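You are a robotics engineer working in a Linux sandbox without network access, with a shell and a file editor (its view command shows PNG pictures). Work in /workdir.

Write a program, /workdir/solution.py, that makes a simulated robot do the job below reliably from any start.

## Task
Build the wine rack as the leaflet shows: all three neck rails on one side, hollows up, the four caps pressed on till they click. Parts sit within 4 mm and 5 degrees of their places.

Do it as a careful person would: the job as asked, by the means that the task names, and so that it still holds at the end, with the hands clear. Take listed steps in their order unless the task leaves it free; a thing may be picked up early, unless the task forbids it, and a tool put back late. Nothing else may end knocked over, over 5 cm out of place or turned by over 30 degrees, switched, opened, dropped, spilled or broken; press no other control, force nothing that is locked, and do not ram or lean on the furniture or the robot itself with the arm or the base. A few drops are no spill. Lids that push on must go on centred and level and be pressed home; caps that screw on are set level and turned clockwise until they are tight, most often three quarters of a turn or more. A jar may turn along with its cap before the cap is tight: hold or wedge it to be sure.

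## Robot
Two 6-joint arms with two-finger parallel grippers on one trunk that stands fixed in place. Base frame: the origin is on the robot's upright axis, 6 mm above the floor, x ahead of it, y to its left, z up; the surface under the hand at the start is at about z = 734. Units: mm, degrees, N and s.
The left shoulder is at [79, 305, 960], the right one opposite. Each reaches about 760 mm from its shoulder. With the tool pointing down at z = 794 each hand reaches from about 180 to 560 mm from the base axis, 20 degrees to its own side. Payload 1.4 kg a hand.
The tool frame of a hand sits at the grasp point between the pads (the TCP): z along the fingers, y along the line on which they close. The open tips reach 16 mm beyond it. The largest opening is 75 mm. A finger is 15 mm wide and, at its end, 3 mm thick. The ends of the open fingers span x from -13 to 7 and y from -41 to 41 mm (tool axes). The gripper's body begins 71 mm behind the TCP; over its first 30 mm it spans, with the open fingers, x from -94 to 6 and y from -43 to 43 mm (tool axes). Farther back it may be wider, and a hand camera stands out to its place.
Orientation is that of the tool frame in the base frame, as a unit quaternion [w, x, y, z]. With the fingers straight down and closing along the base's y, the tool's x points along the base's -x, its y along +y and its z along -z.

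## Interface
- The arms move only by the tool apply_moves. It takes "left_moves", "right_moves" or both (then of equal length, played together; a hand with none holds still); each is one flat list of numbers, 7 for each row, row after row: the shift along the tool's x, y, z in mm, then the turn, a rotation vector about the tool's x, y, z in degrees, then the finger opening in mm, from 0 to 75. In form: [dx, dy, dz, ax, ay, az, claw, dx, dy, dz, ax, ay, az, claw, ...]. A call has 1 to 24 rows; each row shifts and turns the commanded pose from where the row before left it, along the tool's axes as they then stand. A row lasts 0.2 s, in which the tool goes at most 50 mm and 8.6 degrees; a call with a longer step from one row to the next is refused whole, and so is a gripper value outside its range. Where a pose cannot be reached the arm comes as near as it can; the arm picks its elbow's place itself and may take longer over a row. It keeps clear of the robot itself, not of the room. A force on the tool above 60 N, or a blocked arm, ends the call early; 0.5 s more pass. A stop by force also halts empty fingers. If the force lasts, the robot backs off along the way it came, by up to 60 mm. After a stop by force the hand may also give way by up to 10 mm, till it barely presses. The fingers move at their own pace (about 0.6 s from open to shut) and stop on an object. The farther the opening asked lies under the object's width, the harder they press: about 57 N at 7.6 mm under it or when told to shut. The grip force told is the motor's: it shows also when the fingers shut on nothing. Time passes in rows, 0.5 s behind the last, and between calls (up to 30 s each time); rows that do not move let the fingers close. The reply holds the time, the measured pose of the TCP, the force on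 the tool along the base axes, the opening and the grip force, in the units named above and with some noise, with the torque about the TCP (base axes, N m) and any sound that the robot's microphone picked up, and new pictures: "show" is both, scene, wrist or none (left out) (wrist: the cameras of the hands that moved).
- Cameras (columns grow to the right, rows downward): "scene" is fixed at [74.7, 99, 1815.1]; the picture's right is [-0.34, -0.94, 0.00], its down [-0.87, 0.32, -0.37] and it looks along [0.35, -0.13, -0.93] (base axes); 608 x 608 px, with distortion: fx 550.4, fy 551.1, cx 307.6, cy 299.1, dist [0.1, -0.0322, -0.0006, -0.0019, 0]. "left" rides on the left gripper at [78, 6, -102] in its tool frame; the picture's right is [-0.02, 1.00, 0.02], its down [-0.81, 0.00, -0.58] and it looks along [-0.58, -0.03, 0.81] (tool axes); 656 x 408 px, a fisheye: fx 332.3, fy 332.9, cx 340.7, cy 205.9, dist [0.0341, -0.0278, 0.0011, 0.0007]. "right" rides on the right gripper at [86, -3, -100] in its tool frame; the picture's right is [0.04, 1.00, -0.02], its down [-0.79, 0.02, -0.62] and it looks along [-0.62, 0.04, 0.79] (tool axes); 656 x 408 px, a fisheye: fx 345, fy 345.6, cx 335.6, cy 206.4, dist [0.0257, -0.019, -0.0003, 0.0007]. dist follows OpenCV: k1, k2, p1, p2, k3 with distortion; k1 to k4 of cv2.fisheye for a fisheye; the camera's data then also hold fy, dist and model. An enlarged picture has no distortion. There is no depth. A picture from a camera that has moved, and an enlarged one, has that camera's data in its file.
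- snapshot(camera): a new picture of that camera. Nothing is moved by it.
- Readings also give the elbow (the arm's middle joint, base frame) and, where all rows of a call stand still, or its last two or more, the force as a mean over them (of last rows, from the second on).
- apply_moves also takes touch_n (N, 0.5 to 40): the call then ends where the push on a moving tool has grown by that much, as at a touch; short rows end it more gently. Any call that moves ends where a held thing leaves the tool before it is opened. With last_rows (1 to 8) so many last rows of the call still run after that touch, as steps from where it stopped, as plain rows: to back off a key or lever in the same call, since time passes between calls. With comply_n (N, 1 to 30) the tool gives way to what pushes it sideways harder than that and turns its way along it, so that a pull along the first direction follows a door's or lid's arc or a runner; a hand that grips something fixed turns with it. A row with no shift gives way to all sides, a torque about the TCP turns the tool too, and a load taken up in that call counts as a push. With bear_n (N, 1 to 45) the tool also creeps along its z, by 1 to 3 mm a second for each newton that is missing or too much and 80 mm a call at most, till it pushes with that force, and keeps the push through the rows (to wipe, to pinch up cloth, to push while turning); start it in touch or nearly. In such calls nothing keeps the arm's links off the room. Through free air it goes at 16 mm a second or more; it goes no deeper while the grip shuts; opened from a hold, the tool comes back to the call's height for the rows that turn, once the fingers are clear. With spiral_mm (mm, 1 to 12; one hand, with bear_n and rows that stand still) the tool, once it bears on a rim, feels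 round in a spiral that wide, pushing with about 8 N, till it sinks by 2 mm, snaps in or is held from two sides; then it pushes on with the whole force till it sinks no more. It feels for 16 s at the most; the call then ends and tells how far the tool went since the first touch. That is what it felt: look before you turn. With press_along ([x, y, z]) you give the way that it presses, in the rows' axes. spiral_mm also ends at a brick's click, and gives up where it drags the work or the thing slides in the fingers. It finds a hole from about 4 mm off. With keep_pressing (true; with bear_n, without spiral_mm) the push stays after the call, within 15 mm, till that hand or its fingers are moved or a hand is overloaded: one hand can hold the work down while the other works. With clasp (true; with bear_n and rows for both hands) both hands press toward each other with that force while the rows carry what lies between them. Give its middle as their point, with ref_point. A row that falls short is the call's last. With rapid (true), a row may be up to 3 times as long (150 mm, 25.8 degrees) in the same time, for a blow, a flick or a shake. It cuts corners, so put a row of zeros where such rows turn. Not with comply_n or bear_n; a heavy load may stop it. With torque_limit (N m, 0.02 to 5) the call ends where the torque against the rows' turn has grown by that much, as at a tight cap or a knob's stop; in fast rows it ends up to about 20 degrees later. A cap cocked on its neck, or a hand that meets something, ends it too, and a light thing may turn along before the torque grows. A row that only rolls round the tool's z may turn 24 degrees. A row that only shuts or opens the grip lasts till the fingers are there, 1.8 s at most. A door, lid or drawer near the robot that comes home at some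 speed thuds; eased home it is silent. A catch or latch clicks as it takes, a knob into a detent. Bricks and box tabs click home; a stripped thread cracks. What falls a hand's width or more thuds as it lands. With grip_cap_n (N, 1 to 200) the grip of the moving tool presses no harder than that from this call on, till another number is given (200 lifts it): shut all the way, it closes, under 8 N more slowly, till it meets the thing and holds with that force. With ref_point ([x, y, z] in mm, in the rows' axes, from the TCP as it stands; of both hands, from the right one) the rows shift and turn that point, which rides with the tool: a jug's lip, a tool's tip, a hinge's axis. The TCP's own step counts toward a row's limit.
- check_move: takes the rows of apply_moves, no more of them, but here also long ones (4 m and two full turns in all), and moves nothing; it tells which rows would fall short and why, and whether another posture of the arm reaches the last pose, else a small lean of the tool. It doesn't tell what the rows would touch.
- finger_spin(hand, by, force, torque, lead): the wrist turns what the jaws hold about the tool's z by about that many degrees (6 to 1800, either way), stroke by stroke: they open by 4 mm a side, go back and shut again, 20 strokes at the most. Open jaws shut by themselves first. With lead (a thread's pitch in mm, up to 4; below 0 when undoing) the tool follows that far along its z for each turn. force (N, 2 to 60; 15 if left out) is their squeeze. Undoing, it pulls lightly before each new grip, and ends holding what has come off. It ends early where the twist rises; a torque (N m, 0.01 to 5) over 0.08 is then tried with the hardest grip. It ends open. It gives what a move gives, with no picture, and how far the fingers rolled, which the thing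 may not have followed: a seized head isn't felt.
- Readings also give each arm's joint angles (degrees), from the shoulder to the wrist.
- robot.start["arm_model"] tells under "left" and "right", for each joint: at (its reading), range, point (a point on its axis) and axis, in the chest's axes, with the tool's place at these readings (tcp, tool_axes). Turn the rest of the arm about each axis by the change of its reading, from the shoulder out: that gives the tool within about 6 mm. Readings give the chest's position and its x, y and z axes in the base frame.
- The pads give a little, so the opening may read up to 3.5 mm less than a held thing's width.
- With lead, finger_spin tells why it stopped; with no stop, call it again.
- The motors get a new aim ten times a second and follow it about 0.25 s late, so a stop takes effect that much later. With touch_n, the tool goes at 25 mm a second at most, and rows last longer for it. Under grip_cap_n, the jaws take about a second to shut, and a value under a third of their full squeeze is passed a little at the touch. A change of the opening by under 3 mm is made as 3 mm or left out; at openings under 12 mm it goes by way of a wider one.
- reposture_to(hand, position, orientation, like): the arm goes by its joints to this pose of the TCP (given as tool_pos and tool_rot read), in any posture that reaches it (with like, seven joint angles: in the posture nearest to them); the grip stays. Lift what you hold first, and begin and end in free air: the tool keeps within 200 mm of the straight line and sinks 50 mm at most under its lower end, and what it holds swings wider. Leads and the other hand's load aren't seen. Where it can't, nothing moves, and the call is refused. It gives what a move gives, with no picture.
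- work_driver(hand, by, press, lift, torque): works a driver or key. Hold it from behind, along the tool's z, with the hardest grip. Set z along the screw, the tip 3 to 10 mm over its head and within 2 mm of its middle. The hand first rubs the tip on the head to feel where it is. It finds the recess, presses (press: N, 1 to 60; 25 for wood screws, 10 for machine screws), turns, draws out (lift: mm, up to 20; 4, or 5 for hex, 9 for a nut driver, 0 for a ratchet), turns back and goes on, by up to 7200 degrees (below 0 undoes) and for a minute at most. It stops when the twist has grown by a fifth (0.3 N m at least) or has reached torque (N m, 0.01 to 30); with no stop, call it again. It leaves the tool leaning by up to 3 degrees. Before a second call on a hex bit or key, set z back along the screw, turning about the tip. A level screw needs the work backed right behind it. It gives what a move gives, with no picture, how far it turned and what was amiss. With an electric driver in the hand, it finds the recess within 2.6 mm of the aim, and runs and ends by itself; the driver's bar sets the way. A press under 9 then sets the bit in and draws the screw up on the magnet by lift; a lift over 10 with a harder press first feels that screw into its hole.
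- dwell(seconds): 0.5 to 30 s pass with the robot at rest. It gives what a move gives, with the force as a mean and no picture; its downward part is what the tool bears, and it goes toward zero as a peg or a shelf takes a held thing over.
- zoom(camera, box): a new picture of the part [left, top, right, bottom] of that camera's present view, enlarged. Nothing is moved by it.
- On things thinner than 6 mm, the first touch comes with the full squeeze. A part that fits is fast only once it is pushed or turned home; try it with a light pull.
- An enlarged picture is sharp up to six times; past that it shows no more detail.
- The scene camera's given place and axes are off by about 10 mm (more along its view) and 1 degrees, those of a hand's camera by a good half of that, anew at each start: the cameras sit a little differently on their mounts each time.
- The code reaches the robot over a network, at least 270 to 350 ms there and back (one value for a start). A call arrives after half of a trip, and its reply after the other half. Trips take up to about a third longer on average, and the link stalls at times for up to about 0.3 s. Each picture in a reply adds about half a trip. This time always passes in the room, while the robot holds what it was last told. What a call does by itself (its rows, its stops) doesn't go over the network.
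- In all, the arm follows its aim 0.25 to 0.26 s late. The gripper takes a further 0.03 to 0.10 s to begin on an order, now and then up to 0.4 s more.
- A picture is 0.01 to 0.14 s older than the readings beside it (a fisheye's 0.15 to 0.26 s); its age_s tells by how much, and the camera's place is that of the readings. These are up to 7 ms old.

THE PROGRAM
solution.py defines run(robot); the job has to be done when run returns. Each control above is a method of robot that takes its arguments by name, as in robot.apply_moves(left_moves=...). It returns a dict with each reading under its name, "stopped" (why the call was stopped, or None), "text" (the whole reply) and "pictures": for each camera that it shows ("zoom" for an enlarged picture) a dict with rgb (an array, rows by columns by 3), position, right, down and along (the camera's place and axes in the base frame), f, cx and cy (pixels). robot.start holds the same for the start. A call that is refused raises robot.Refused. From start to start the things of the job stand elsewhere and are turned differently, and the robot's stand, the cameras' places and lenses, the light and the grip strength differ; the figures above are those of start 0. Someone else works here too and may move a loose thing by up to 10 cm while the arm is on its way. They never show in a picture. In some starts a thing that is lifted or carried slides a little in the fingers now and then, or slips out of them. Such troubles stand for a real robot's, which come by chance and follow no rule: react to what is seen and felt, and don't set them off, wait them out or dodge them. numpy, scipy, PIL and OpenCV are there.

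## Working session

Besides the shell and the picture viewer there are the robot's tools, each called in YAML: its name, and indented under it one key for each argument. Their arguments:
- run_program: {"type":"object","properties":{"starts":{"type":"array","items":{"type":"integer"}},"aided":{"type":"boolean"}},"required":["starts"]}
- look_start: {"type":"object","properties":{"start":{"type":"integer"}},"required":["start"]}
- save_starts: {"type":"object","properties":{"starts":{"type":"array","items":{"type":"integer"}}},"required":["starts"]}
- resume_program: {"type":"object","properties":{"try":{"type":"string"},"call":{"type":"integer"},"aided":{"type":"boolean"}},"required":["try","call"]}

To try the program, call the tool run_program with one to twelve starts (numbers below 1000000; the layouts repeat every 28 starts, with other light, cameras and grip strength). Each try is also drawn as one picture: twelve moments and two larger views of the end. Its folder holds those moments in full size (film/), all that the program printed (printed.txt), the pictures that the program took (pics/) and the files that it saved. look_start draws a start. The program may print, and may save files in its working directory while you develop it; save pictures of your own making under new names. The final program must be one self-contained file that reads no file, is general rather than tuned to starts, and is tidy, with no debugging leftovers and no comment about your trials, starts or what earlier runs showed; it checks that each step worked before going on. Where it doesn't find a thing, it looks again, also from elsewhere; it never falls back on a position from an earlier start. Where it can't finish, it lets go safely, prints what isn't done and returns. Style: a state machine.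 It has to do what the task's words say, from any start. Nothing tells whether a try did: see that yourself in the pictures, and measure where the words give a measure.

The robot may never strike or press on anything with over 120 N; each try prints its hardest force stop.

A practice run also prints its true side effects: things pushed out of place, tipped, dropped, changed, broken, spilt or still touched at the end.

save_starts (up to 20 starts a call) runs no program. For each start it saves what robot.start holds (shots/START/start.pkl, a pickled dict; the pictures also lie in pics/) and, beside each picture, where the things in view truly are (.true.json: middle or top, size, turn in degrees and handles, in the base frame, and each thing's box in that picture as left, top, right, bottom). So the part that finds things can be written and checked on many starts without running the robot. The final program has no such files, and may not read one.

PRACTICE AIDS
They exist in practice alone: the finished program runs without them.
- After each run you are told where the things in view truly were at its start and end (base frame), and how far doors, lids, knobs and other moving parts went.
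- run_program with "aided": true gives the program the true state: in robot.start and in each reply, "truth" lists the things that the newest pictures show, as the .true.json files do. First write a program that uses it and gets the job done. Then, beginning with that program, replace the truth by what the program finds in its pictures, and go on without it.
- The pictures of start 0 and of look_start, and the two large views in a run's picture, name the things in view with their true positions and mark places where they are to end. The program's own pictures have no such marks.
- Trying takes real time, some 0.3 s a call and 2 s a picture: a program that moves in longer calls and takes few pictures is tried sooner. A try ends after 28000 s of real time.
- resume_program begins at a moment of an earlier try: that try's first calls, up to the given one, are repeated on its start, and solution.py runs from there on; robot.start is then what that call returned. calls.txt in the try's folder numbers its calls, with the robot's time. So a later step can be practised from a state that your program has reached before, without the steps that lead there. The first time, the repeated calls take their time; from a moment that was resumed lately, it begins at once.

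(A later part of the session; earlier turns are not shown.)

run_program:
  starts: [0,3,6,7,8,14,19,23,26,17]

```text
start 0: the program ran to its end; ended at 1622 s after 681 calls; force stops 0; side effects: rack cap is still touched; picture: runs/012_start0/film.png
truly, at the start (base frame, mm): wine rack base middle [449.0, -85.0, 769.0], turned 171.0 degrees; neck rail middle [327.0, 251.0, 750.0], turned 79.0 degrees; bottle rail middle [525.0, 303.0, 750.0], turned -109.0 degrees; rack upright middle [361.0, -239.0, 801.0], turned -77.0 degrees; rack upright middle [336.0, -273.0, 801.0], turned -86.0 degrees; rack upright middle [312.0, -302.0, 801.0], turned 180.0 degrees; rack upright middle [288.0, -358.0, 801.0], turned 76.0 degrees; neck rail middle [419.0, 295.0, 750.0], turned -114.0 degrees; bottle rail middle [455.0, 265.0, 750.0], turned 66.0 degrees; rack upright middle [400.0, -264.0, 801.0], turned 81.0 degrees; rack upright middle [379.0, -312.0, 801.0], turned 131.0 degrees; rack upright middle [367.0, -349.0, 801.0], turned 162.0 degrees; rack upright middle [348.0, -384.0, 801.0], turned 164.0 degrees; neck rail middle [561.0, 239.0, 750.0], turned 76.0 degrees; bottle rail middle [595.0, 126.0, 750.0], turned -105.0 degrees; side tie middle [201.0, -264.0, 739.0], turned -105.0 degrees
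truly, at the end (base frame, mm): wine rack base middle [404.0, -87.0, 769.0], turned 152.0 degrees; neck rail middle [440.0, -21.0, 766.0], turned 152.0 degrees; bottle rail middle [369.0, -153.0, 864.0], turned 152.0 degrees; rack upright middle [532.0, -70.0, 843.0], turned -54.0 degrees; rack upright middle [276.0, -103.0, 843.0], turned -72.0 degrees; rack upright middle [347.0, 29.0, 940.0], turned -128.0 degrees; rack upright middle [276.0, -104.0, 940.0], turned 128.0 degrees; neck rail middle [440.0, -21.0, 864.0], turned 152.0 degrees; bottle rail middle [369.0, -153.0, 766.0], turned -28.0 degrees; rack upright middle [461.0, -203.0, 843.0], turned 91.0 degrees; rack upright middle [347.0, 29.0, 843.0], turned -154.0 degrees; rack upright middle [462.0, -203.0, 940.0], turned 178.0 degrees; rack upright middle [533.0, -70.0, 940.0], turned -128.0 degrees; neck rail middle [440.0, -21.0, 962.0], turned -28.0 degrees; bottle rail middle [369.0, -153.0, 962.0], turned 152.0 degrees; side tie middle [581.0, -128.0, 739.0], turned 36.0 degrees

start 3: the program did not end by itself; ended at 76 s after 37 calls; force stops 0; side effects: none; picture: runs/012_start3/film.png
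truly, at the start (base frame, mm): wine rack base middle [399.0, 99.0, 769.0], turned 86.0 degrees; neck rail middle [540.0, 396.0, 749.0], turned -86.0 degrees; bottle rail middle [318.0, 395.0, 749.0], turned -95.0 degrees; rack upright middle [449.0, -105.0, 801.0], turned 99.0 degrees; rack upright middle [469.0, -206.0, 801.0], turned -171.0 degrees; rack upright middle [495.0, -248.0, 801.0], turned -61.0 degrees; rack upright middle [511.0, -285.0, 801.0], turned 78.0 degrees; neck rail middle [440.0, 461.0, 749.0], turned -91.0 degrees; bottle rail middle [495.0, 453.0, 749.0], turned -86.0 degrees; rack upright middle [506.0, -103.0, 801.0], turned -146.0 degrees; rack upright middle [524.0, -185.0, 801.0], turned -80.0 degrees; rack upright middle [552.0, -230.0, 801.0], turned 167.0 degrees; rack upright middle [568.0, -263.0, 801.0], turned -142.0 degrees; neck rail middle [367.0, 398.0, 749.0], turned -95.0 degrees; bottle rail middle [231.0, 416.0, 749.0], turned -88.0 degrees; side tie middle [335.0, -190.0, 738.0], turned 25.0 degrees
truly, at the end (base frame, mm): wine rack base middle [399.0, 99.0, 769.0], turned 86.0 degrees; neck rail middle [540.0, 396.0, 749.0], turned -86.0 degrees; bottle rail middle [318.0, 395.0, 749.0], turned -95.0 degrees; rack upright middle [449.0, -105.0, 801.0], turned 99.0 degrees; rack upright middle [469.0, -206.0, 801.0], turned -171.0 degrees; rack upright middle [495.0, -248.0, 801.0], turned -61.0 degrees; rack upright middle [511.0, -285.0, 801.0], turned 78.0 degrees; neck rail middle [440.0, 461.0, 749.0], turned -91.0 degrees; bottle rail middle [495.0, 453.0, 749.0], turned -86.0 degrees; rack upright middle [506.0, -103.0, 801.0], turned -146.0 degrees; rack upright middle [524.0, -185.0, 801.0], turned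 -80.0 degrees; rack upright middle [552.0, -230.0, 801.0], turned 167.0 degrees; rack upright middle [568.0, -263.0, 801.0], turned -142.0 degrees; neck rail middle [367.0, 398.0, 749.0], turned -95.0 degrees; bottle rail middle [231.0, 416.0, 749.0], turned -88.0 degrees; side tie middle [335.0, -190.0, 738.0], turned 25.0 degrees
SURVEY #0 done 0 t0 
  1 r11 gap75.1 F[-1.0 -0.0 -0.4] 
  2 l5 gap75.1 F[1.3 -0.5 0.0] 
  3 l2 gap75.1 F[1.0 0.1 -0.4] 
  4 l10 gap75.1 F[2.8 0.9 1.6] 
  5 l2 gap75.1 F[1.9 0.7 0.7] 
  6 l5 gap75.1 F[0.5 0.4 -0.2] 
  7 l2 gap75.1 F[1.3 0.6 1.1] 
  8 l11 gap75.1 F[-4.8 -0.3 -1.6] 
  9 l2 gap75.1 F[-3.2 -0.0 -1.2] 
  10 l7 gap75.1 F[-4.3 1.8 -2.1] 
  11 l2 gap75.1 F[-3.5 1.0 -1.5] 
  12 l6 gap75.1 F[3.3 -2.8 1.4] 
  13 l2 gap75.1 F[2.1 -1.6 0.8] 
  14 l11 gap75.1 F[1.0 -0.7 0.4] 
  15 l2 gap75.1 F[1.1 -1.3 0.6] 
  16 l7 gap75.1 F[1.4 0.6 0.1] 
  17 l2 gap75.1 F[1.8 0.3 0.2] 
  18 l12 gap75.1 F[1.2 -0.5 0.0] 
  19 l11 gap75.1 F[-0.6 -1.0 -1.9] 
  20 r11 gap75.1 F[-2.5 0.7 -1.9] 
  21 r2 gap75.1 F[-2.4 0.8 -1.6] 
  22 r10 gap75.1 F[3.3 -1.2 1.6] 
  23 r2 gap75.1 F[-1.0 0.5 -0.8] 
  24 r5 gap75.1 F[-2.5 0.8 -1.5] 
  25 r2 gap75.1 F[-3.0 0.8 -1.4] 
  26 r11 gap75.1 F[-0.6 0.0 -0.3] 
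  27 r2 gap75.1 F[1.3 0.0 1.0] 
  28 r7 gap75.1 F[-4.2 -1.4 -2.2] 
  29 r2 gap75.1 F[-3.4 -1.3 -1.5] 
  30 r6 gap75.1 F[3.6 2.7 1.4] 
  31 r2 gap75.1 F[2.8 1.8 1.1] 
  32 r11 gap75.1 F[-0.0 0.9 0.3] 
  33 r2 gap75.1 F[-0.4 0.4 0.1] 
  34 r7 gap75.1 F[2.6 -0.2 1.1] 
  35 r2 gap75.1 F[2.3 -0.1 0.9] 
  36 r12 gap75.1 F[3.7 0.1 1.6] 
  37 r11 gap75.1 F[-1.2 0.7 -0.9]

start 6: the program ran to its end; ended at 1250 s after 517 calls; force stops 0; side effects: none; picture: runs/012_start6/film.png
truly, at the start (base frame, mm): wine rack base middle [470.0, -3.0, 780.0], turned -11.0 degrees; neck rail middle [570.0, 337.0, 761.0], turned -89.0 degrees; bottle rail middle [301.0, 263.0, 761.0], turned 87.0 degrees; rack upright middle [490.0, -221.0, 811.0], turned 133.0 degrees; rack upright middle [491.0, -267.0, 811.0], turned 29.0 degrees; rack upright middle [528.0, -345.0, 811.0], turned -147.0 degrees; rack upright middle [553.0, -364.0, 811.0], turned 168.0 degrees; neck rail middle [414.0, 353.0, 761.0], turned -89.0 degrees; bottle rail middle [356.0, 315.0, 761.0], turned 85.0 degrees; rack upright middle [541.0, -217.0, 811.0], turned 26.0 degrees; rack upright middle [551.0, -276.0, 811.0], turned 105.0 degrees; rack upright middle [561.0, -320.0, 811.0], turned 25.0 degrees; rack upright middle [605.0, -333.0, 811.0], turned -167.0 degrees; neck rail middle [626.0, 315.0, 761.0], turned 87.0 degrees; bottle rail middle [499.0, 330.0, 761.0], turned -98.0 degrees; side tie middle [275.0, -207.0, 750.0], turned -100.0 degrees
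truly, at the end (base frame, mm): wine rack base middle [400.0, -11.0, 780.0], turned -43.0 degrees; neck rail middle [570.0, 337.0, 761.0], turned -89.0 degrees; bottle rail middle [349.0, -65.0, 873.0], turned -44.0 degrees; rack upright middle [424.0, -137.0, 852.0], turned 43.0 degrees; rack upright middle [528.0, -345.0, 811.0], turned -147.0 degrees; rack upright middle [553.0, -364.0, 811.0], turned 168.0 degrees; neck rail middle [451.0, 42.0, 873.0], turned 137.0 degrees; bottle rail middle [344.0, 273.0, 761.0], turned 84.0 degrees; rack upright middle [274.0, 6.0, 852.0], turned 86.0 degrees; rack upright middle [526.0, -29.0, 852.0], turned 140.0 degrees; rack upright middle [376.0, 113.0, 852.0], turned 80.0 degrees; rack upright middle [527.0, -29.0, 948.0], turned -93.0 degrees; neck rail middle [451.0, 42.0, 777.0], turned -43.0 degrees; bottle rail middle [349.0, -65.0, 777.0], turned 137.0 degrees; side tie middle [275.0, -207.0, 750.0], turned -100.0 degrees; side tie middle [379.0, -242.0, 750.0], turned -46.0 degrees

start 7: the program did not end by itself; ended at 77 s after 37 calls; force stops 0; side effects: none; picture: runs/012_start7/film.png
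truly, at the start (base frame, mm): wine rack base middle [518.0, -16.0, 779.0], turned -99.0 degrees; neck rail middle [605.0, 265.0, 757.0], turned 85.0 degrees; bottle rail middle [406.0, 261.0, 757.0], turned 87.0 degrees; rack upright middle [459.0, -223.0, 813.0], turned 126.0 degrees; rack upright middle [441.0, -257.0, 813.0], turned 169.0 degrees; rack upright middle [414.0, -312.0, 813.0], turned -86.0 degrees; rack upright middle [405.0, -362.0, 813.0], turned -148.0 degrees; neck rail middle [488.0, 323.0, 757.0], turned -105.0 degrees; bottle rail middle [662.0, 258.0, 757.0], turned -91.0 degrees; rack upright middle [516.0, -245.0, 813.0], turned -110.0 degrees; rack upright middle [484.0, -272.0, 813.0], turned -23.0 degrees; rack upright middle [452.0, -351.0, 813.0], turned 42.0 degrees; rack upright middle [432.0, -384.0, 813.0], turned 132.0 degrees; neck rail middle [528.0, 285.0, 757.0], turned 70.0 degrees; bottle rail middle [724.0, 116.0, 757.0], turned -124.0 degrees; side tie middle [294.0, -155.0, 746.0], turned -106.0 degrees
truly, at the end (base frame, mm): wine rack base middle [518.0, -16.0, 779.0], turned -99.0 degrees; neck rail middle [605.0, 265.0, 757.0], turned 85.0 degrees; bottle rail middle [406.0, 261.0, 757.0], turned 87.0 degrees; rack upright middle [459.0, -223.0, 813.0], turned 126.0 degrees; rack upright middle [441.0, -257.0, 813.0], turned 169.0 degrees; rack upright middle [414.0, -312.0, 813.0], turned -86.0 degrees; rack upright middle [405.0, -362.0, 813.0], turned -148.0 degrees; neck rail middle [488.0, 323.0, 757.0], turned -105.0 degrees; bottle rail middle [662.0, 258.0, 757.0], turned -91.0 degrees; rack upright middle [516.0, -245.0, 813.0], turned -110.0 degrees; rack upright middle [484.0, -272.0, 813.0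], turned -23.0 degrees; rack upright middle [452.0, -351.0, 813.0], turned 42.0 degrees; rack upright middle [432.0, -384.0, 813.0], turned 132.0 degrees; neck rail middle [528.0, 285.0, 757.0], turned 70.0 degrees; bottle rail middle [724.0, 116.0, 757.0], turned -124.0 degrees; side tie middle [294.0, -155.0, 746.0], turned -106.0 degrees
SURVEY #0 done 0 t0 
  1 r11 gap75.0 F[-1.8 2.1 -2.2] 
  2 l10 gap75.0 F[-2.2 0.3 -2.5] 
  3 l2 gap75.0 F[-1.8 -0.1 -1.6] 
  4 l10 gap75.0 F[2.8 0.9 1.3] 
  5 l2 gap75.0 F[2.1 0.6 1.2] 
  6 l5 gap75.0 F[-3.3 -0.9 -1.8] 
  7 l2 gap75.0 F[-3.0 -0.8 -1.5] 
  8 l11 gap75.0 F[-0.2 -0.2 -0.1] 
  9 l2 gap75.0 F[0.6 0.5 1.0] 
  10 l7 gap75.0 F[-4.8 1.3 -2.0] 
  11 l2 gap75.0 F[-3.6 1.8 -1.4] 
  12 l6 gap75.0 F[2.5 -2.0 1.1] 
  13 l2 gap75.0 F[2.7 -1.8 1.2] 
  14 l11 gap75.0 F[-0.5 -0.6 -0.2] 
  15 l2 gap75.0 F[-1.9 0.6 -0.8] 
  16 l7 gap75.0 F[1.2 0.7 1.0] 
  17 l2 gap75.0 F[1.4 -0.1 0.9] 
  18 l12 gap75.0 F[3.2 -0.1 0.8] 
  19 l11 gap75.0 F[-1.0 -0.8 -1.6] 
  20 r11 gap75.0 F[-3.1 0.4 -2.2] 
  21 r2 gap75.0 F[-2.3 -0.2 -1.5] 
  22 r10 gap75.0 F[3.0 -1.1 1.3] 
  23 r2 gap75.0 F[2.3 -0.5 1.1] 
  24 r5 gap75.0 F[-2.9 0.4 -1.5] 
  25 r2 gap75.0 F[-2.8 0.5 -1.2] 
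  26 r11 gap75.0 F[-1.2 -0.2 -0.4] 
  27 r2 gap75.0 F[-0.0 0.2 -0.4] 
  28 r7 gap75.0 F[-2.2 -0.4 -0.6] 
  29 r2 gap75.0 F[1.1 0.6 0.8] 
  30 r6 gap75.0 F[2.5 1.6 0.8] 
  31 r2 gap75.0 F[1.6 1.1 0.5] 
  32 r11 gap75.0 F[0.1 1.0 0.8] 
  33 r2 gap75.0 F[0.1 0.6 0.7] 
  34 r7 gap75.0 F[3.1 -0.9 1.6] 
  35 r2 gap75.0 F[2.3 -0.4 1.2] 
  36 r12 gap75.0 F[3.3 -0.3 1.6] 
  37 r11 gap75.0 F[-0.1 1.0 -1.6] 
    see base(622,0.98)[-2.2 1.3 -0.5 0.1 0.0 -0.2] low: s1.0104
    see base(313,0.97)[2.6 -1.0 0.0 -0.0 -0.1 0.2] low: s1.0105
    see base(21,0.83)[-0.9 1.3 -0.3 0.1 -0.0 -0.1] low: s1.0103
    see base(916,0.98)[-0.7 -0.2 0.1 -0.0 -0.0 -0.0] low: s1.0104
    see base(1065,0.89)[1.3 -0.7 0.0 0.0 -0.0 0.2] low: s1.0107
    see base(646,0.97)[-1.2 0.4 -0.2 0.0 0.1 -0.0] low: s1.0110
    see base(930,0.98)[1.5 -1.0 0.1 -0.0 -0.1 0.1] low: s1.0111
    see base(184,1.00)[-1.8 0.3 0.9 -0.1 0.0 -0.2] low: s1.0110
    see base(588,0.94)[-0.2 0.9 -0.8 0.1 0.2 0.1] low: c18(100,0.40) c20(85,0.46) s1.0111
    see base(417,0.98)[-2.3 -2.6 1.1 -0.1 -0.0 -0.3] low: s1.0113
    see base(225,0.99)[2.3 2.1 0.0 0.1 -0.0 0.3] low: c17(111,0.49) s1.0113
    see base(897,0.91)[0.3 -0.1 -0.1 -0.0 0.0 0.0] low: c18(118,0.47) c20(93,0.47) s1.0115
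    see base(1022,0.83)[-0.6 -0.6 0.4 -0.0 -0.1 -0.2] low: c20(125,0.47) s1.0115
    see base(598,0.94)[-0.1 -0.2 0.3 -0.0 0.0 0.0] low: c18(116,0.37) c20(109,0.45) s1.0115
    see base(934,0.92)[-1.3 -0.6 -0.3 0.1 0.1 -0.2] low: s1.0115
    see base(399,0.83)[2.5 2.6 0.1 0.1 -0.0 0.3] low: s1.0115

start 8: the program ran to its end; ended at 379 s after 158 calls; force stops 3, the hardest at 60 N; side effects: rack neck is still touched; pressed on wallx+ with the arm or base; picture: runs/012_start8/film.png
truly, at the start (base frame, mm): wine rack base middle [465.0, 35.0, 778.0], turned 72.0 degrees; neck rail middle [398.0, 382.0, 756.0], turned 70.0 degrees; bottle rail middle [573.0, 328.0, 756.0], turned -103.0 degrees; rack upright middle [430.0, -175.0, 813.0], turned 135.0 degrees; rack upright middle [408.0, -243.0, 813.0], turned 124.0 degrees; rack upright middle [398.0, -283.0, 813.0], turned 6.0 degrees; rack upright middle [420.0, -353.0, 813.0], turned 110.0 degrees; neck rail middle [705.0, 360.0, 756.0], turned -105.0 degrees; bottle rail middle [625.0, 302.0, 756.0], turned -110.0 degrees; rack upright middle [478.0, -184.0, 813.0], turned -93.0 degrees; rack upright middle [475.0, -222.0, 813.0], turned -139.0 degrees; rack upright middle [465.0, -290.0, 813.0], turned -110.0 degrees; rack upright middle [449.0, -375.0, 813.0], turned -81.0 degrees; neck rail middle [437.0, 358.0, 756.0], turned 70.0 degrees; bottle rail middle [498.0, 349.0, 756.0], turned 72.0 degrees; side tie middle [283.0, -165.0, 744.0], turned -93.0 degrees
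truly, at the end (base frame, mm): wine rack base middle [418.0, 26.0, 778.0], turned 109.0 degrees; neck rail middle [393.0, 373.0, 756.0], turned 70.0 degrees; bottle rail middle [570.0, 320.0, 756.0], turned -101.0 degrees; rack upright middle [430.0, -175.0, 813.0], turned 135.0 degrees; rack upright middle [408.0, -243.0, 813.0], turned 124.0 degrees; rack upright middle [398.0, -283.0, 813.0], turned 6.0 degrees; rack upright middle [420.0, -353.0, 813.0], turned 110.0 degrees; neck rail middle [553.0, 487.0, 764.0], turned 159.0 degrees; bottle rail middle [623.0, 298.0, 756.0], turned -109.0 degrees; rack upright middle [478.0, -184.0, 813.0], turned -93.0 degrees; rack upright middle [475.0, -222.0, 813.0], turned -139.0 degrees; rack upright middle [465.0, -290.0, 813.0], turned -110.0 degrees; rack upright middle [449.0, -375.0, 813.0], turned -81.0 degrees; neck rail middle [437.0, 358.0, 756.0], turned 70.0 degrees; bottle rail middle [497.0, 346.0, 756.0], turned 72.0 degrees; side tie middle [283.0, -165.0, 744.0], turned -93.0 degrees

start 14: the program ran to its end; ended at 298 s after 143 calls; force stops 0; side effects: none; picture: runs/012_start14/film.png
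truly, at the start (base frame, mm): wine rack base middle [398.0, 307.0, 780.0], turned -94.0 degrees; neck rail middle [453.0, 629.0, 759.0], turned 91.0 degrees; bottle rail middle [281.0, 615.0, 759.0], turned -80.0 degrees; rack upright middle [419.0, 9.0, 813.0], turned 26.0 degrees; rack upright middle [453.0, -29.0, 813.0], turned -10.0 degrees; rack upright middle [468.0, -68.0, 813.0], turned 67.0 degrees; rack upright middle [480.0, -123.0, 813.0], turned 176.0 degrees; neck rail middle [210.0, 605.0, 759.0], turned -83.0 degrees; bottle rail middle [408.0, 592.0, 759.0], turned -89.0 degrees; rack upright middle [473.0, 61.0, 813.0], turned -26.0 degrees; rack upright middle [500.0, -15.0, 813.0], turned 159.0 degrees; rack upright middle [522.0, -44.0, 813.0], turned -116.0 degrees; rack upright middle [567.0, -96.0, 813.0], turned 166.0 degrees; neck rail middle [346.0, 605.0, 759.0], turned -83.0 degrees; bottle rail middle [155.0, 552.0, 759.0], turned -88.0 degrees; side tie middle [223.0, 47.0, 748.0], turned -81.0 degrees
truly, at the end (base frame, mm): wine rack base middle [398.0, 307.0, 780.0], turned -94.0 degrees; neck rail middle [453.0, 629.0, 759.0], turned 91.0 degrees; bottle rail middle [281.0, 615.0, 759.0], turned -80.0 degrees; rack upright middle [419.0, 9.0, 813.0], turned 26.0 degrees; rack upright middle [453.0, -29.0, 813.0], turned -10.0 degrees; rack upright middle [468.0, -68.0, 813.0], turned 67.0 degrees; rack upright middle [480.0, -123.0, 813.0], turned 176.0 degrees; neck rail middle [210.0, 605.0, 759.0], turned -83.0 degrees; bottle rail middle [408.0, 592.0, 759.0], turned -89.0 degrees; rack upright middle [473.0, 61.0, 813.0], turned -26.0 degrees; rack upright middle [500.0, -15.0, 813.0], turned 159.0 degrees; rack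 upright middle [522.0, -44.0, 813.0], turned -116.0 degrees; rack upright middle [567.0, -96.0, 813.0], turned 166.0 degrees; neck rail middle [346.0, 605.0, 759.0], turned -83.0 degrees; bottle rail middle [155.0, 552.0, 759.0], turned -88.0 degrees; side tie middle [223.0, 47.0, 748.0], turned -81.0 degrees

start 19: the program ran to its end; ended at 271 s after 108 calls; force stops 0; side effects: none; picture: runs/012_start19/film.png
truly, at the start (base frame, mm): wine rack base middle [340.0, 229.0, 782.0], turned -79.0 degrees; neck rail middle [188.0, 266.0, 761.0], turned 96.0 degrees; bottle rail middle [398.0, 542.0, 761.0], turned -87.0 degrees; rack upright middle [392.0, 35.0, 817.0], turned 68.0 degrees; rack upright middle [409.0, -24.0, 817.0], turned 150.0 degrees; rack upright middle [431.0, -64.0, 817.0], turned 74.0 degrees; rack upright middle [443.0, -142.0, 817.0], turned -148.0 degrees; neck rail middle [329.0, 571.0, 761.0], turned -79.0 degrees; bottle rail middle [174.0, 559.0, 761.0], turned -67.0 degrees; rack upright middle [455.0, 54.0, 817.0], turned -71.0 degrees; rack upright middle [470.0, -22.0, 817.0], turned -4.0 degrees; rack upright middle [472.0, -67.0, 817.0], turned -67.0 degrees; rack upright middle [485.0, -124.0, 817.0], turned 117.0 degrees; neck rail middle [458.0, 492.0, 761.0], turned -80.0 degrees; bottle rail middle [274.0, 523.0, 761.0], turned 101.0 degrees; side tie middle [250.0, -57.0, 749.0], turned -88.0 degrees
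truly, at the end (base frame, mm): wine rack base middle [340.0, 229.0, 782.0], turned -79.0 degrees; neck rail middle [188.0, 266.0, 761.0], turned 96.0 degrees; bottle rail middle [398.0, 542.0, 761.0], turned -87.0 degrees; rack upright middle [392.0, 35.0, 817.0], turned 68.0 degrees; rack upright middle [409.0, -24.0, 817.0], turned 150.0 degrees; rack upright middle [431.0, -64.0, 817.0], turned 74.0 degrees; rack upright middle [443.0, -142.0, 817.0], turned -148.0 degrees; neck rail middle [329.0, 571.0, 761.0], turned -79.0 degrees; bottle rail middle [174.0, 559.0, 761.0], turned -67.0 degrees; rack upright middle [455.0, 54.0, 817.0], turned -71.0 degrees; rack upright middle [470.0, -22.0, 817.0], turned -4.0 degrees; rack upright middle [472.0, -67.0, 817.0], turned -67.0 degrees; rack upright middle [485.0, -124.0, 817.0], turned 117.0 degrees; neck rail middle [458.0, 492.0, 761.0], turned -80.0 degrees; bottle rail middle [274.0, 523.0, 761.0], turned 101.0 degrees; side tie middle [250.0, -57.0, 749.0], turned -88.0 degrees

start 23: the program ran to its end; ended at 1551 s after 636 calls; force stops 0; side effects: none; picture: runs/012_start23/film.png
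truly, at the start (base frame, mm): wine rack base middle [531.0, 77.0, 776.0], turned 92.0 degrees; neck rail middle [245.0, 303.0, 753.0], turned 99.0 degrees; bottle rail middle [415.0, 431.0, 753.0], turned -80.0 degrees; rack upright middle [567.0, -119.0, 813.0], turned 57.0 degrees; rack upright middle [559.0, -164.0, 813.0], turned 29.0 degrees; rack upright middle [568.0, -266.0, 813.0], turned 80.0 degrees; rack upright middle [562.0, -314.0, 813.0], turned -87.0 degrees; neck rail middle [545.0, 444.0, 753.0], turned -89.0 degrees; bottle rail middle [499.0, 386.0, 753.0], turned -91.0 degrees; rack upright middle [636.0, -121.0, 813.0], turned -161.0 degrees; rack upright middle [621.0, -202.0, 813.0], turned -163.0 degrees; rack upright middle [633.0, -251.0, 813.0], turned 14.0 degrees; rack upright middle [628.0, -293.0, 813.0], turned -142.0 degrees; neck rail middle [375.0, 410.0, 753.0], turned -81.0 degrees; bottle rail middle [292.0, 395.0, 753.0], turned -84.0 degrees; side tie middle [350.0, -259.0, 741.0], turned -88.0 degrees
truly, at the end (base frame, mm): wine rack base middle [382.0, 34.0, 776.0], turned 125.0 degrees; neck rail middle [453.0, 84.0, 773.0], turned 125.0 degrees; bottle rail middle [415.0, 431.0, 753.0], turned -80.0 degrees; rack upright middle [523.0, -15.0, 860.0], turned 63.0 degrees; rack upright middle [383.0, 183.0, 860.0], turned 52.0 degrees; rack upright middle [381.0, -115.0, 860.0], turned 103.0 degrees; rack upright middle [382.0, -115.0, 973.0], turned -63.0 degrees; neck rail middle [545.0, 444.0, 753.0], turned -89.0 degrees; bottle rail middle [311.0, -16.0, 885.0], turned 125.0 degrees; rack upright middle [512.0, 116.0, 804.0], turned -132.0 degrees; rack upright middle [241.0, 84.0, 860.0], turned -102.0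 degrees; rack upright middle [523.0, -15.0, 973.0], turned 40.0 degrees; rack upright middle [241.0, 83.0, 973.0], turned -78.0 degrees; neck rail middle [453.0, 84.0, 885.0], turned 125.0 degrees; bottle rail middle [311.0, -16.0, 773.0], turned -55.0 degrees; side tie middle [350.0, -259.0, 741.0], turned -88.0 degrees

start 26: the program did not end by itself; ended at 81 s after 37 calls; force stops 0; side effects: none; picture: runs/012_start26/film.png
truly, at the start (base frame, mm): wine rack base middle [427.0, 146.0, 771.0], turned -72.0 degrees; neck rail middle [164.0, 364.0, 749.0], turned -79.0 degrees; bottle rail middle [229.0, 434.0, 749.0], turned 106.0 degrees; rack upright middle [445.0, -96.0, 808.0], turned -95.0 degrees; rack upright middle [473.0, -133.0, 808.0], turned -143.0 degrees; rack upright middle [506.0, -218.0, 808.0], turned 81.0 degrees; rack upright middle [538.0, -244.0, 808.0], turned 39.0 degrees; neck rail middle [332.0, 475.0, 749.0], turned 102.0 degrees; bottle rail middle [388.0, 473.0, 749.0], turned -74.0 degrees; rack upright middle [500.0, -43.0, 808.0], turned 88.0 degrees; rack upright middle [521.0, -85.0, 808.0], turned -42.0 degrees; rack upright middle [546.0, -170.0, 808.0], turned -176.0 degrees; rack upright middle [589.0, -227.0, 808.0], turned -129.0 degrees; neck rail middle [278.0, 457.0, 749.0], turned -74.0 degrees; bottle rail middle [456.0, 560.0, 749.0], turned -69.0 degrees; side tie middle [256.0, -88.0, 737.0], turned -76.0 degrees
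truly, at the end (base frame, mm): wine rack base middle [427.0, 146.0, 771.0], turned -72.0 degrees; neck rail middle [164.0, 364.0, 749.0], turned -79.0 degrees; bottle rail middle [229.0, 434.0, 749.0], turned 106.0 degrees; rack upright middle [445.0, -96.0, 808.0], turned -95.0 degrees; rack upright middle [473.0, -133.0, 808.0], turned -143.0 degrees; rack upright middle [506.0, -218.0, 808.0], turned 81.0 degrees; rack upright middle [538.0, -244.0, 808.0], turned 39.0 degrees; neck rail middle [332.0, 475.0, 749.0], turned 102.0 degrees; bottle rail middle [388.0, 473.0, 749.0], turned -74.0 degrees; rack upright middle [500.0, -43.0, 808.0], turned 88.0 degrees; rack upright middle [521.0, -85.0, 808.0], turned -42.0 degrees; rack upright middle [546.0, -170.0, 808.0], turned -176.0 degrees; rack upright middle [589.0, -227.0, 808.0], turned -129.0 degrees; neck rail middle [278.0, 457.0, 749.0], turned -74.0 degrees; bottle rail middle [456.0, 560.0, 749.0], turned -69.0 degrees; side tie middle [256.0, -88.0, 737.0], turned -76.0 degrees
SURVEY #0 done 0 t0 
  1 r11 gap75.1 F[0.7 -2.3 1.8] 
  2 l8 gap75.1 F[2.8 0.3 1.6] 
  3 l2 gap75.1 F[2.8 0.2 1.5] 
  4 l10 gap75.1 F[2.7 0.8 1.4] 
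  5 l2 gap75.1 F[2.0 0.4 1.0] 
  6 l5 gap75.1 F[-2.2 -0.3 -1.4] 
  7 l2 gap75.1 F[-2.3 -0.3 -1.4] 
  8 l11 gap75.1 F[-3.2 0.0 -0.6] 
  9 l2 gap75.1 F[-2.1 0.1 -0.0] 
  10 l7 gap75.1 F[-3.2 1.0 -1.4] 
  11 l2 gap75.1 F[-0.0 -0.0 0.9] 
  12 l6 gap75.1 F[3.0 -2.3 1.0] 
  13 l2 gap75.1 F[2.2 -1.9 0.9] 
  14 l11 gap75.1 F[3.4 -3.1 1.5] 
  15 l2 gap75.1 F[2.3 -2.4 1.1] 
  16 l7 gap75.1 F[2.8 0.2 0.6] 
  17 l2 gap75.1 F[2.1 0.1 0.7] 
  18 l13 gap75.1 F[3.1 -0.4 1.5] 
  19 l11 gap75.1 F[-0.8 -1.8 -2.5] 
  20 r11 gap75.1 F[-2.9 0.9 -2.2] 
  21 r2 gap75.1 F[-2.0 0.5 -1.6] 
  22 r10 gap75.1 F[0.8 0.1 -0.1] 
  23 r2 gap75.1 F[-0.6 0.7 -0.8] 
  24 r5 gap75.1 F[-0.9 0.1 -0.7] 
  25 r2 gap75.1 F[-0.8 0.1 -0.1] 
  26 r11 gap75.1 F[-3.5 0.4 -0.9] 
  27 r2 gap75.1 F[-0.6 -0.1 0.2] 
  28 r7 gap75.1 F[-4.5 -1.6 -2.0] 
  29 r2 gap75.1 F[-3.3 -1.4 -1.7] 
  30 r6 gap75.1 F[3.2 2.5 1.1] 
  31 r2 gap75.1 F[2.2 1.3 1.0] 
  32 r11 gap75.1 F[2.7 2.4 2.0] 
  33 r2 gap75.1 F[2.2 1.4 1.4] 
  34 r7 gap75.1 F[3.1 -0.6 1.4] 
  35 r2 gap75.1 F[2.5 -0.2 1.2] 
  36 r12 gap75.1 F[2.5 -0.1 1.2] 
  37 r11 gap75.1 F[-1.4 1.4 -1.9] 
    see base(926,0.82)[0.8 -0.2 0.4 -0.0 -0.0 0.0] low: s1.0729
    see base(432,0.99)[0.6 -0.5 0.3 0.1 0.1 0.2] low: s1.0730
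    see base(331,0.96)[-1.4 1.3 -0.1 0.0 0.0 -0.3] low: s1.0730
    see base(935,0.99)[0.2 -0.8 -0.0 -0.1 -0.0 0.0] low: s1.0730
    see base(664,1.00)[0.7 -0.3 -0.5 -0.0 -0.0 0.0] low: s1.0729
    see base(1095,1.00)[-0.2 0.3 0.1 0.1 0.1 0.1] low: s1.0728
    see base(660,1.00)[0.3 -0.5 0.2 -0.1 0.0 0.0] low: s1.0728
    see base(906,0.97)[-0.8 1.0 -0.2 -0.0 0.0 -0.2] low: s1.0729
    see base(659,0.98)[-1.1 -1.2 -0.6 -0.1 0.2 -0.1] low: s1.0733
    see base(0,0.00)[0.0 -0.7 1.3 -0.1 -0.1 0.0] low: s1.0733
    see base(0,0.00)[1.7 1.1 -0.2 0.0 -0.0 0.2] low: s1.0733
    see base(473,0.98)[0.4 0.2 -0.2 -0.0 0.0 0.1] low: s1.0734
    see base(1124,0.93)[-1.9 -1.6 0.0 0.0 -0.0 -0.2] low: s1.0735
    see base(876,0.92)[1.2 1.1 -0.1 0.0 -0.0 0.2] low: s1.0734
    see base(750,0.94)[-0.8 -0.9 -0.1 0.1 0.1 -0.2] low: s1.0734
    see base(309,0.92)[1.6 0.8 -0.2 -0.1 0.0 0.2] low: c18(71,0.44) s1.0733

start 17: the program ran to its end; ended at 427 s after 173 calls; force stops 0; side effects: rack tie is still touched; picture: runs/012_start17/film.png
truly, at the start (base frame, mm): wine rack base middle [396.0, 225.0, 773.0], turned -92.0 degrees; neck rail middle [199.0, 464.0, 753.0], turned -79.0 degrees; bottle rail middle [362.0, 506.0, 753.0], turned -90.0 degrees; rack upright middle [437.0, 33.0, 806.0], turned 152.0 degrees; rack upright middle [426.0, -17.0, 806.0], turned -117.0 degrees; rack upright middle [407.0, -70.0, 806.0], turned -1.0 degrees; rack upright middle [414.0, -128.0, 806.0], turned -160.0 degrees; neck rail middle [506.0, 545.0, 753.0], turned 104.0 degrees; bottle rail middle [433.0, 545.0, 753.0], turned -76.0 degrees; rack upright middle [488.0, 1.0, 806.0], turned -49.0 degrees; rack upright middle [470.0, -69.0, 806.0], turned -73.0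 degrees; rack upright middle [472.0, -122.0, 806.0], turned 156.0 degrees; rack upright middle [447.0, -162.0, 806.0], turned 124.0 degrees; neck rail middle [319.0, 498.0, 753.0], turned -87.0 degrees; bottle rail middle [254.0, 519.0, 753.0], turned -82.0 degrees; side tie middle [291.0, -136.0, 743.0], turned -100.0 degrees
truly, at the end (base frame, mm): wine rack base middle [345.0, 181.0, 773.0], turned -72.0 degrees; neck rail middle [199.0, 464.0, 753.0], turned -79.0 degrees; bottle rail middle [525.0, 172.0, 753.0], turned 120.0 degrees; rack upright middle [437.0, 33.0, 806.0], turned 152.0 degrees; rack upright middle [426.0, -17.0, 806.0], turned -117.0 degrees; rack upright middle [407.0, -70.0, 806.0], turned -1.0 degrees; rack upright middle [414.0, -128.0, 806.0], turned -160.0 degrees; neck rail middle [506.0, 545.0, 753.0], turned 104.0 degrees; bottle rail middle [433.0, 545.0, 753.0], turned -76.0 degrees; rack upright middle [488.0, 1.0, 806.0], turned -49.0 degrees; rack upright middle [470.0, -69.0, 806.0], turned -73.0 degrees; rack upright middle [472.0, -122.0, 806.0], turned 156.0 degrees; rack upright middle [447.0, -162.0, 806.0], turned 124.0 degrees; neck rail middle [319.0, 498.0, 753.0], turned -87.0 degrees; bottle rail middle [254.0, 519.0, 753.0], turned -82.0 degrees; side tie middle [291.0, -136.0, 743.0], turned -100.0 degrees
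```

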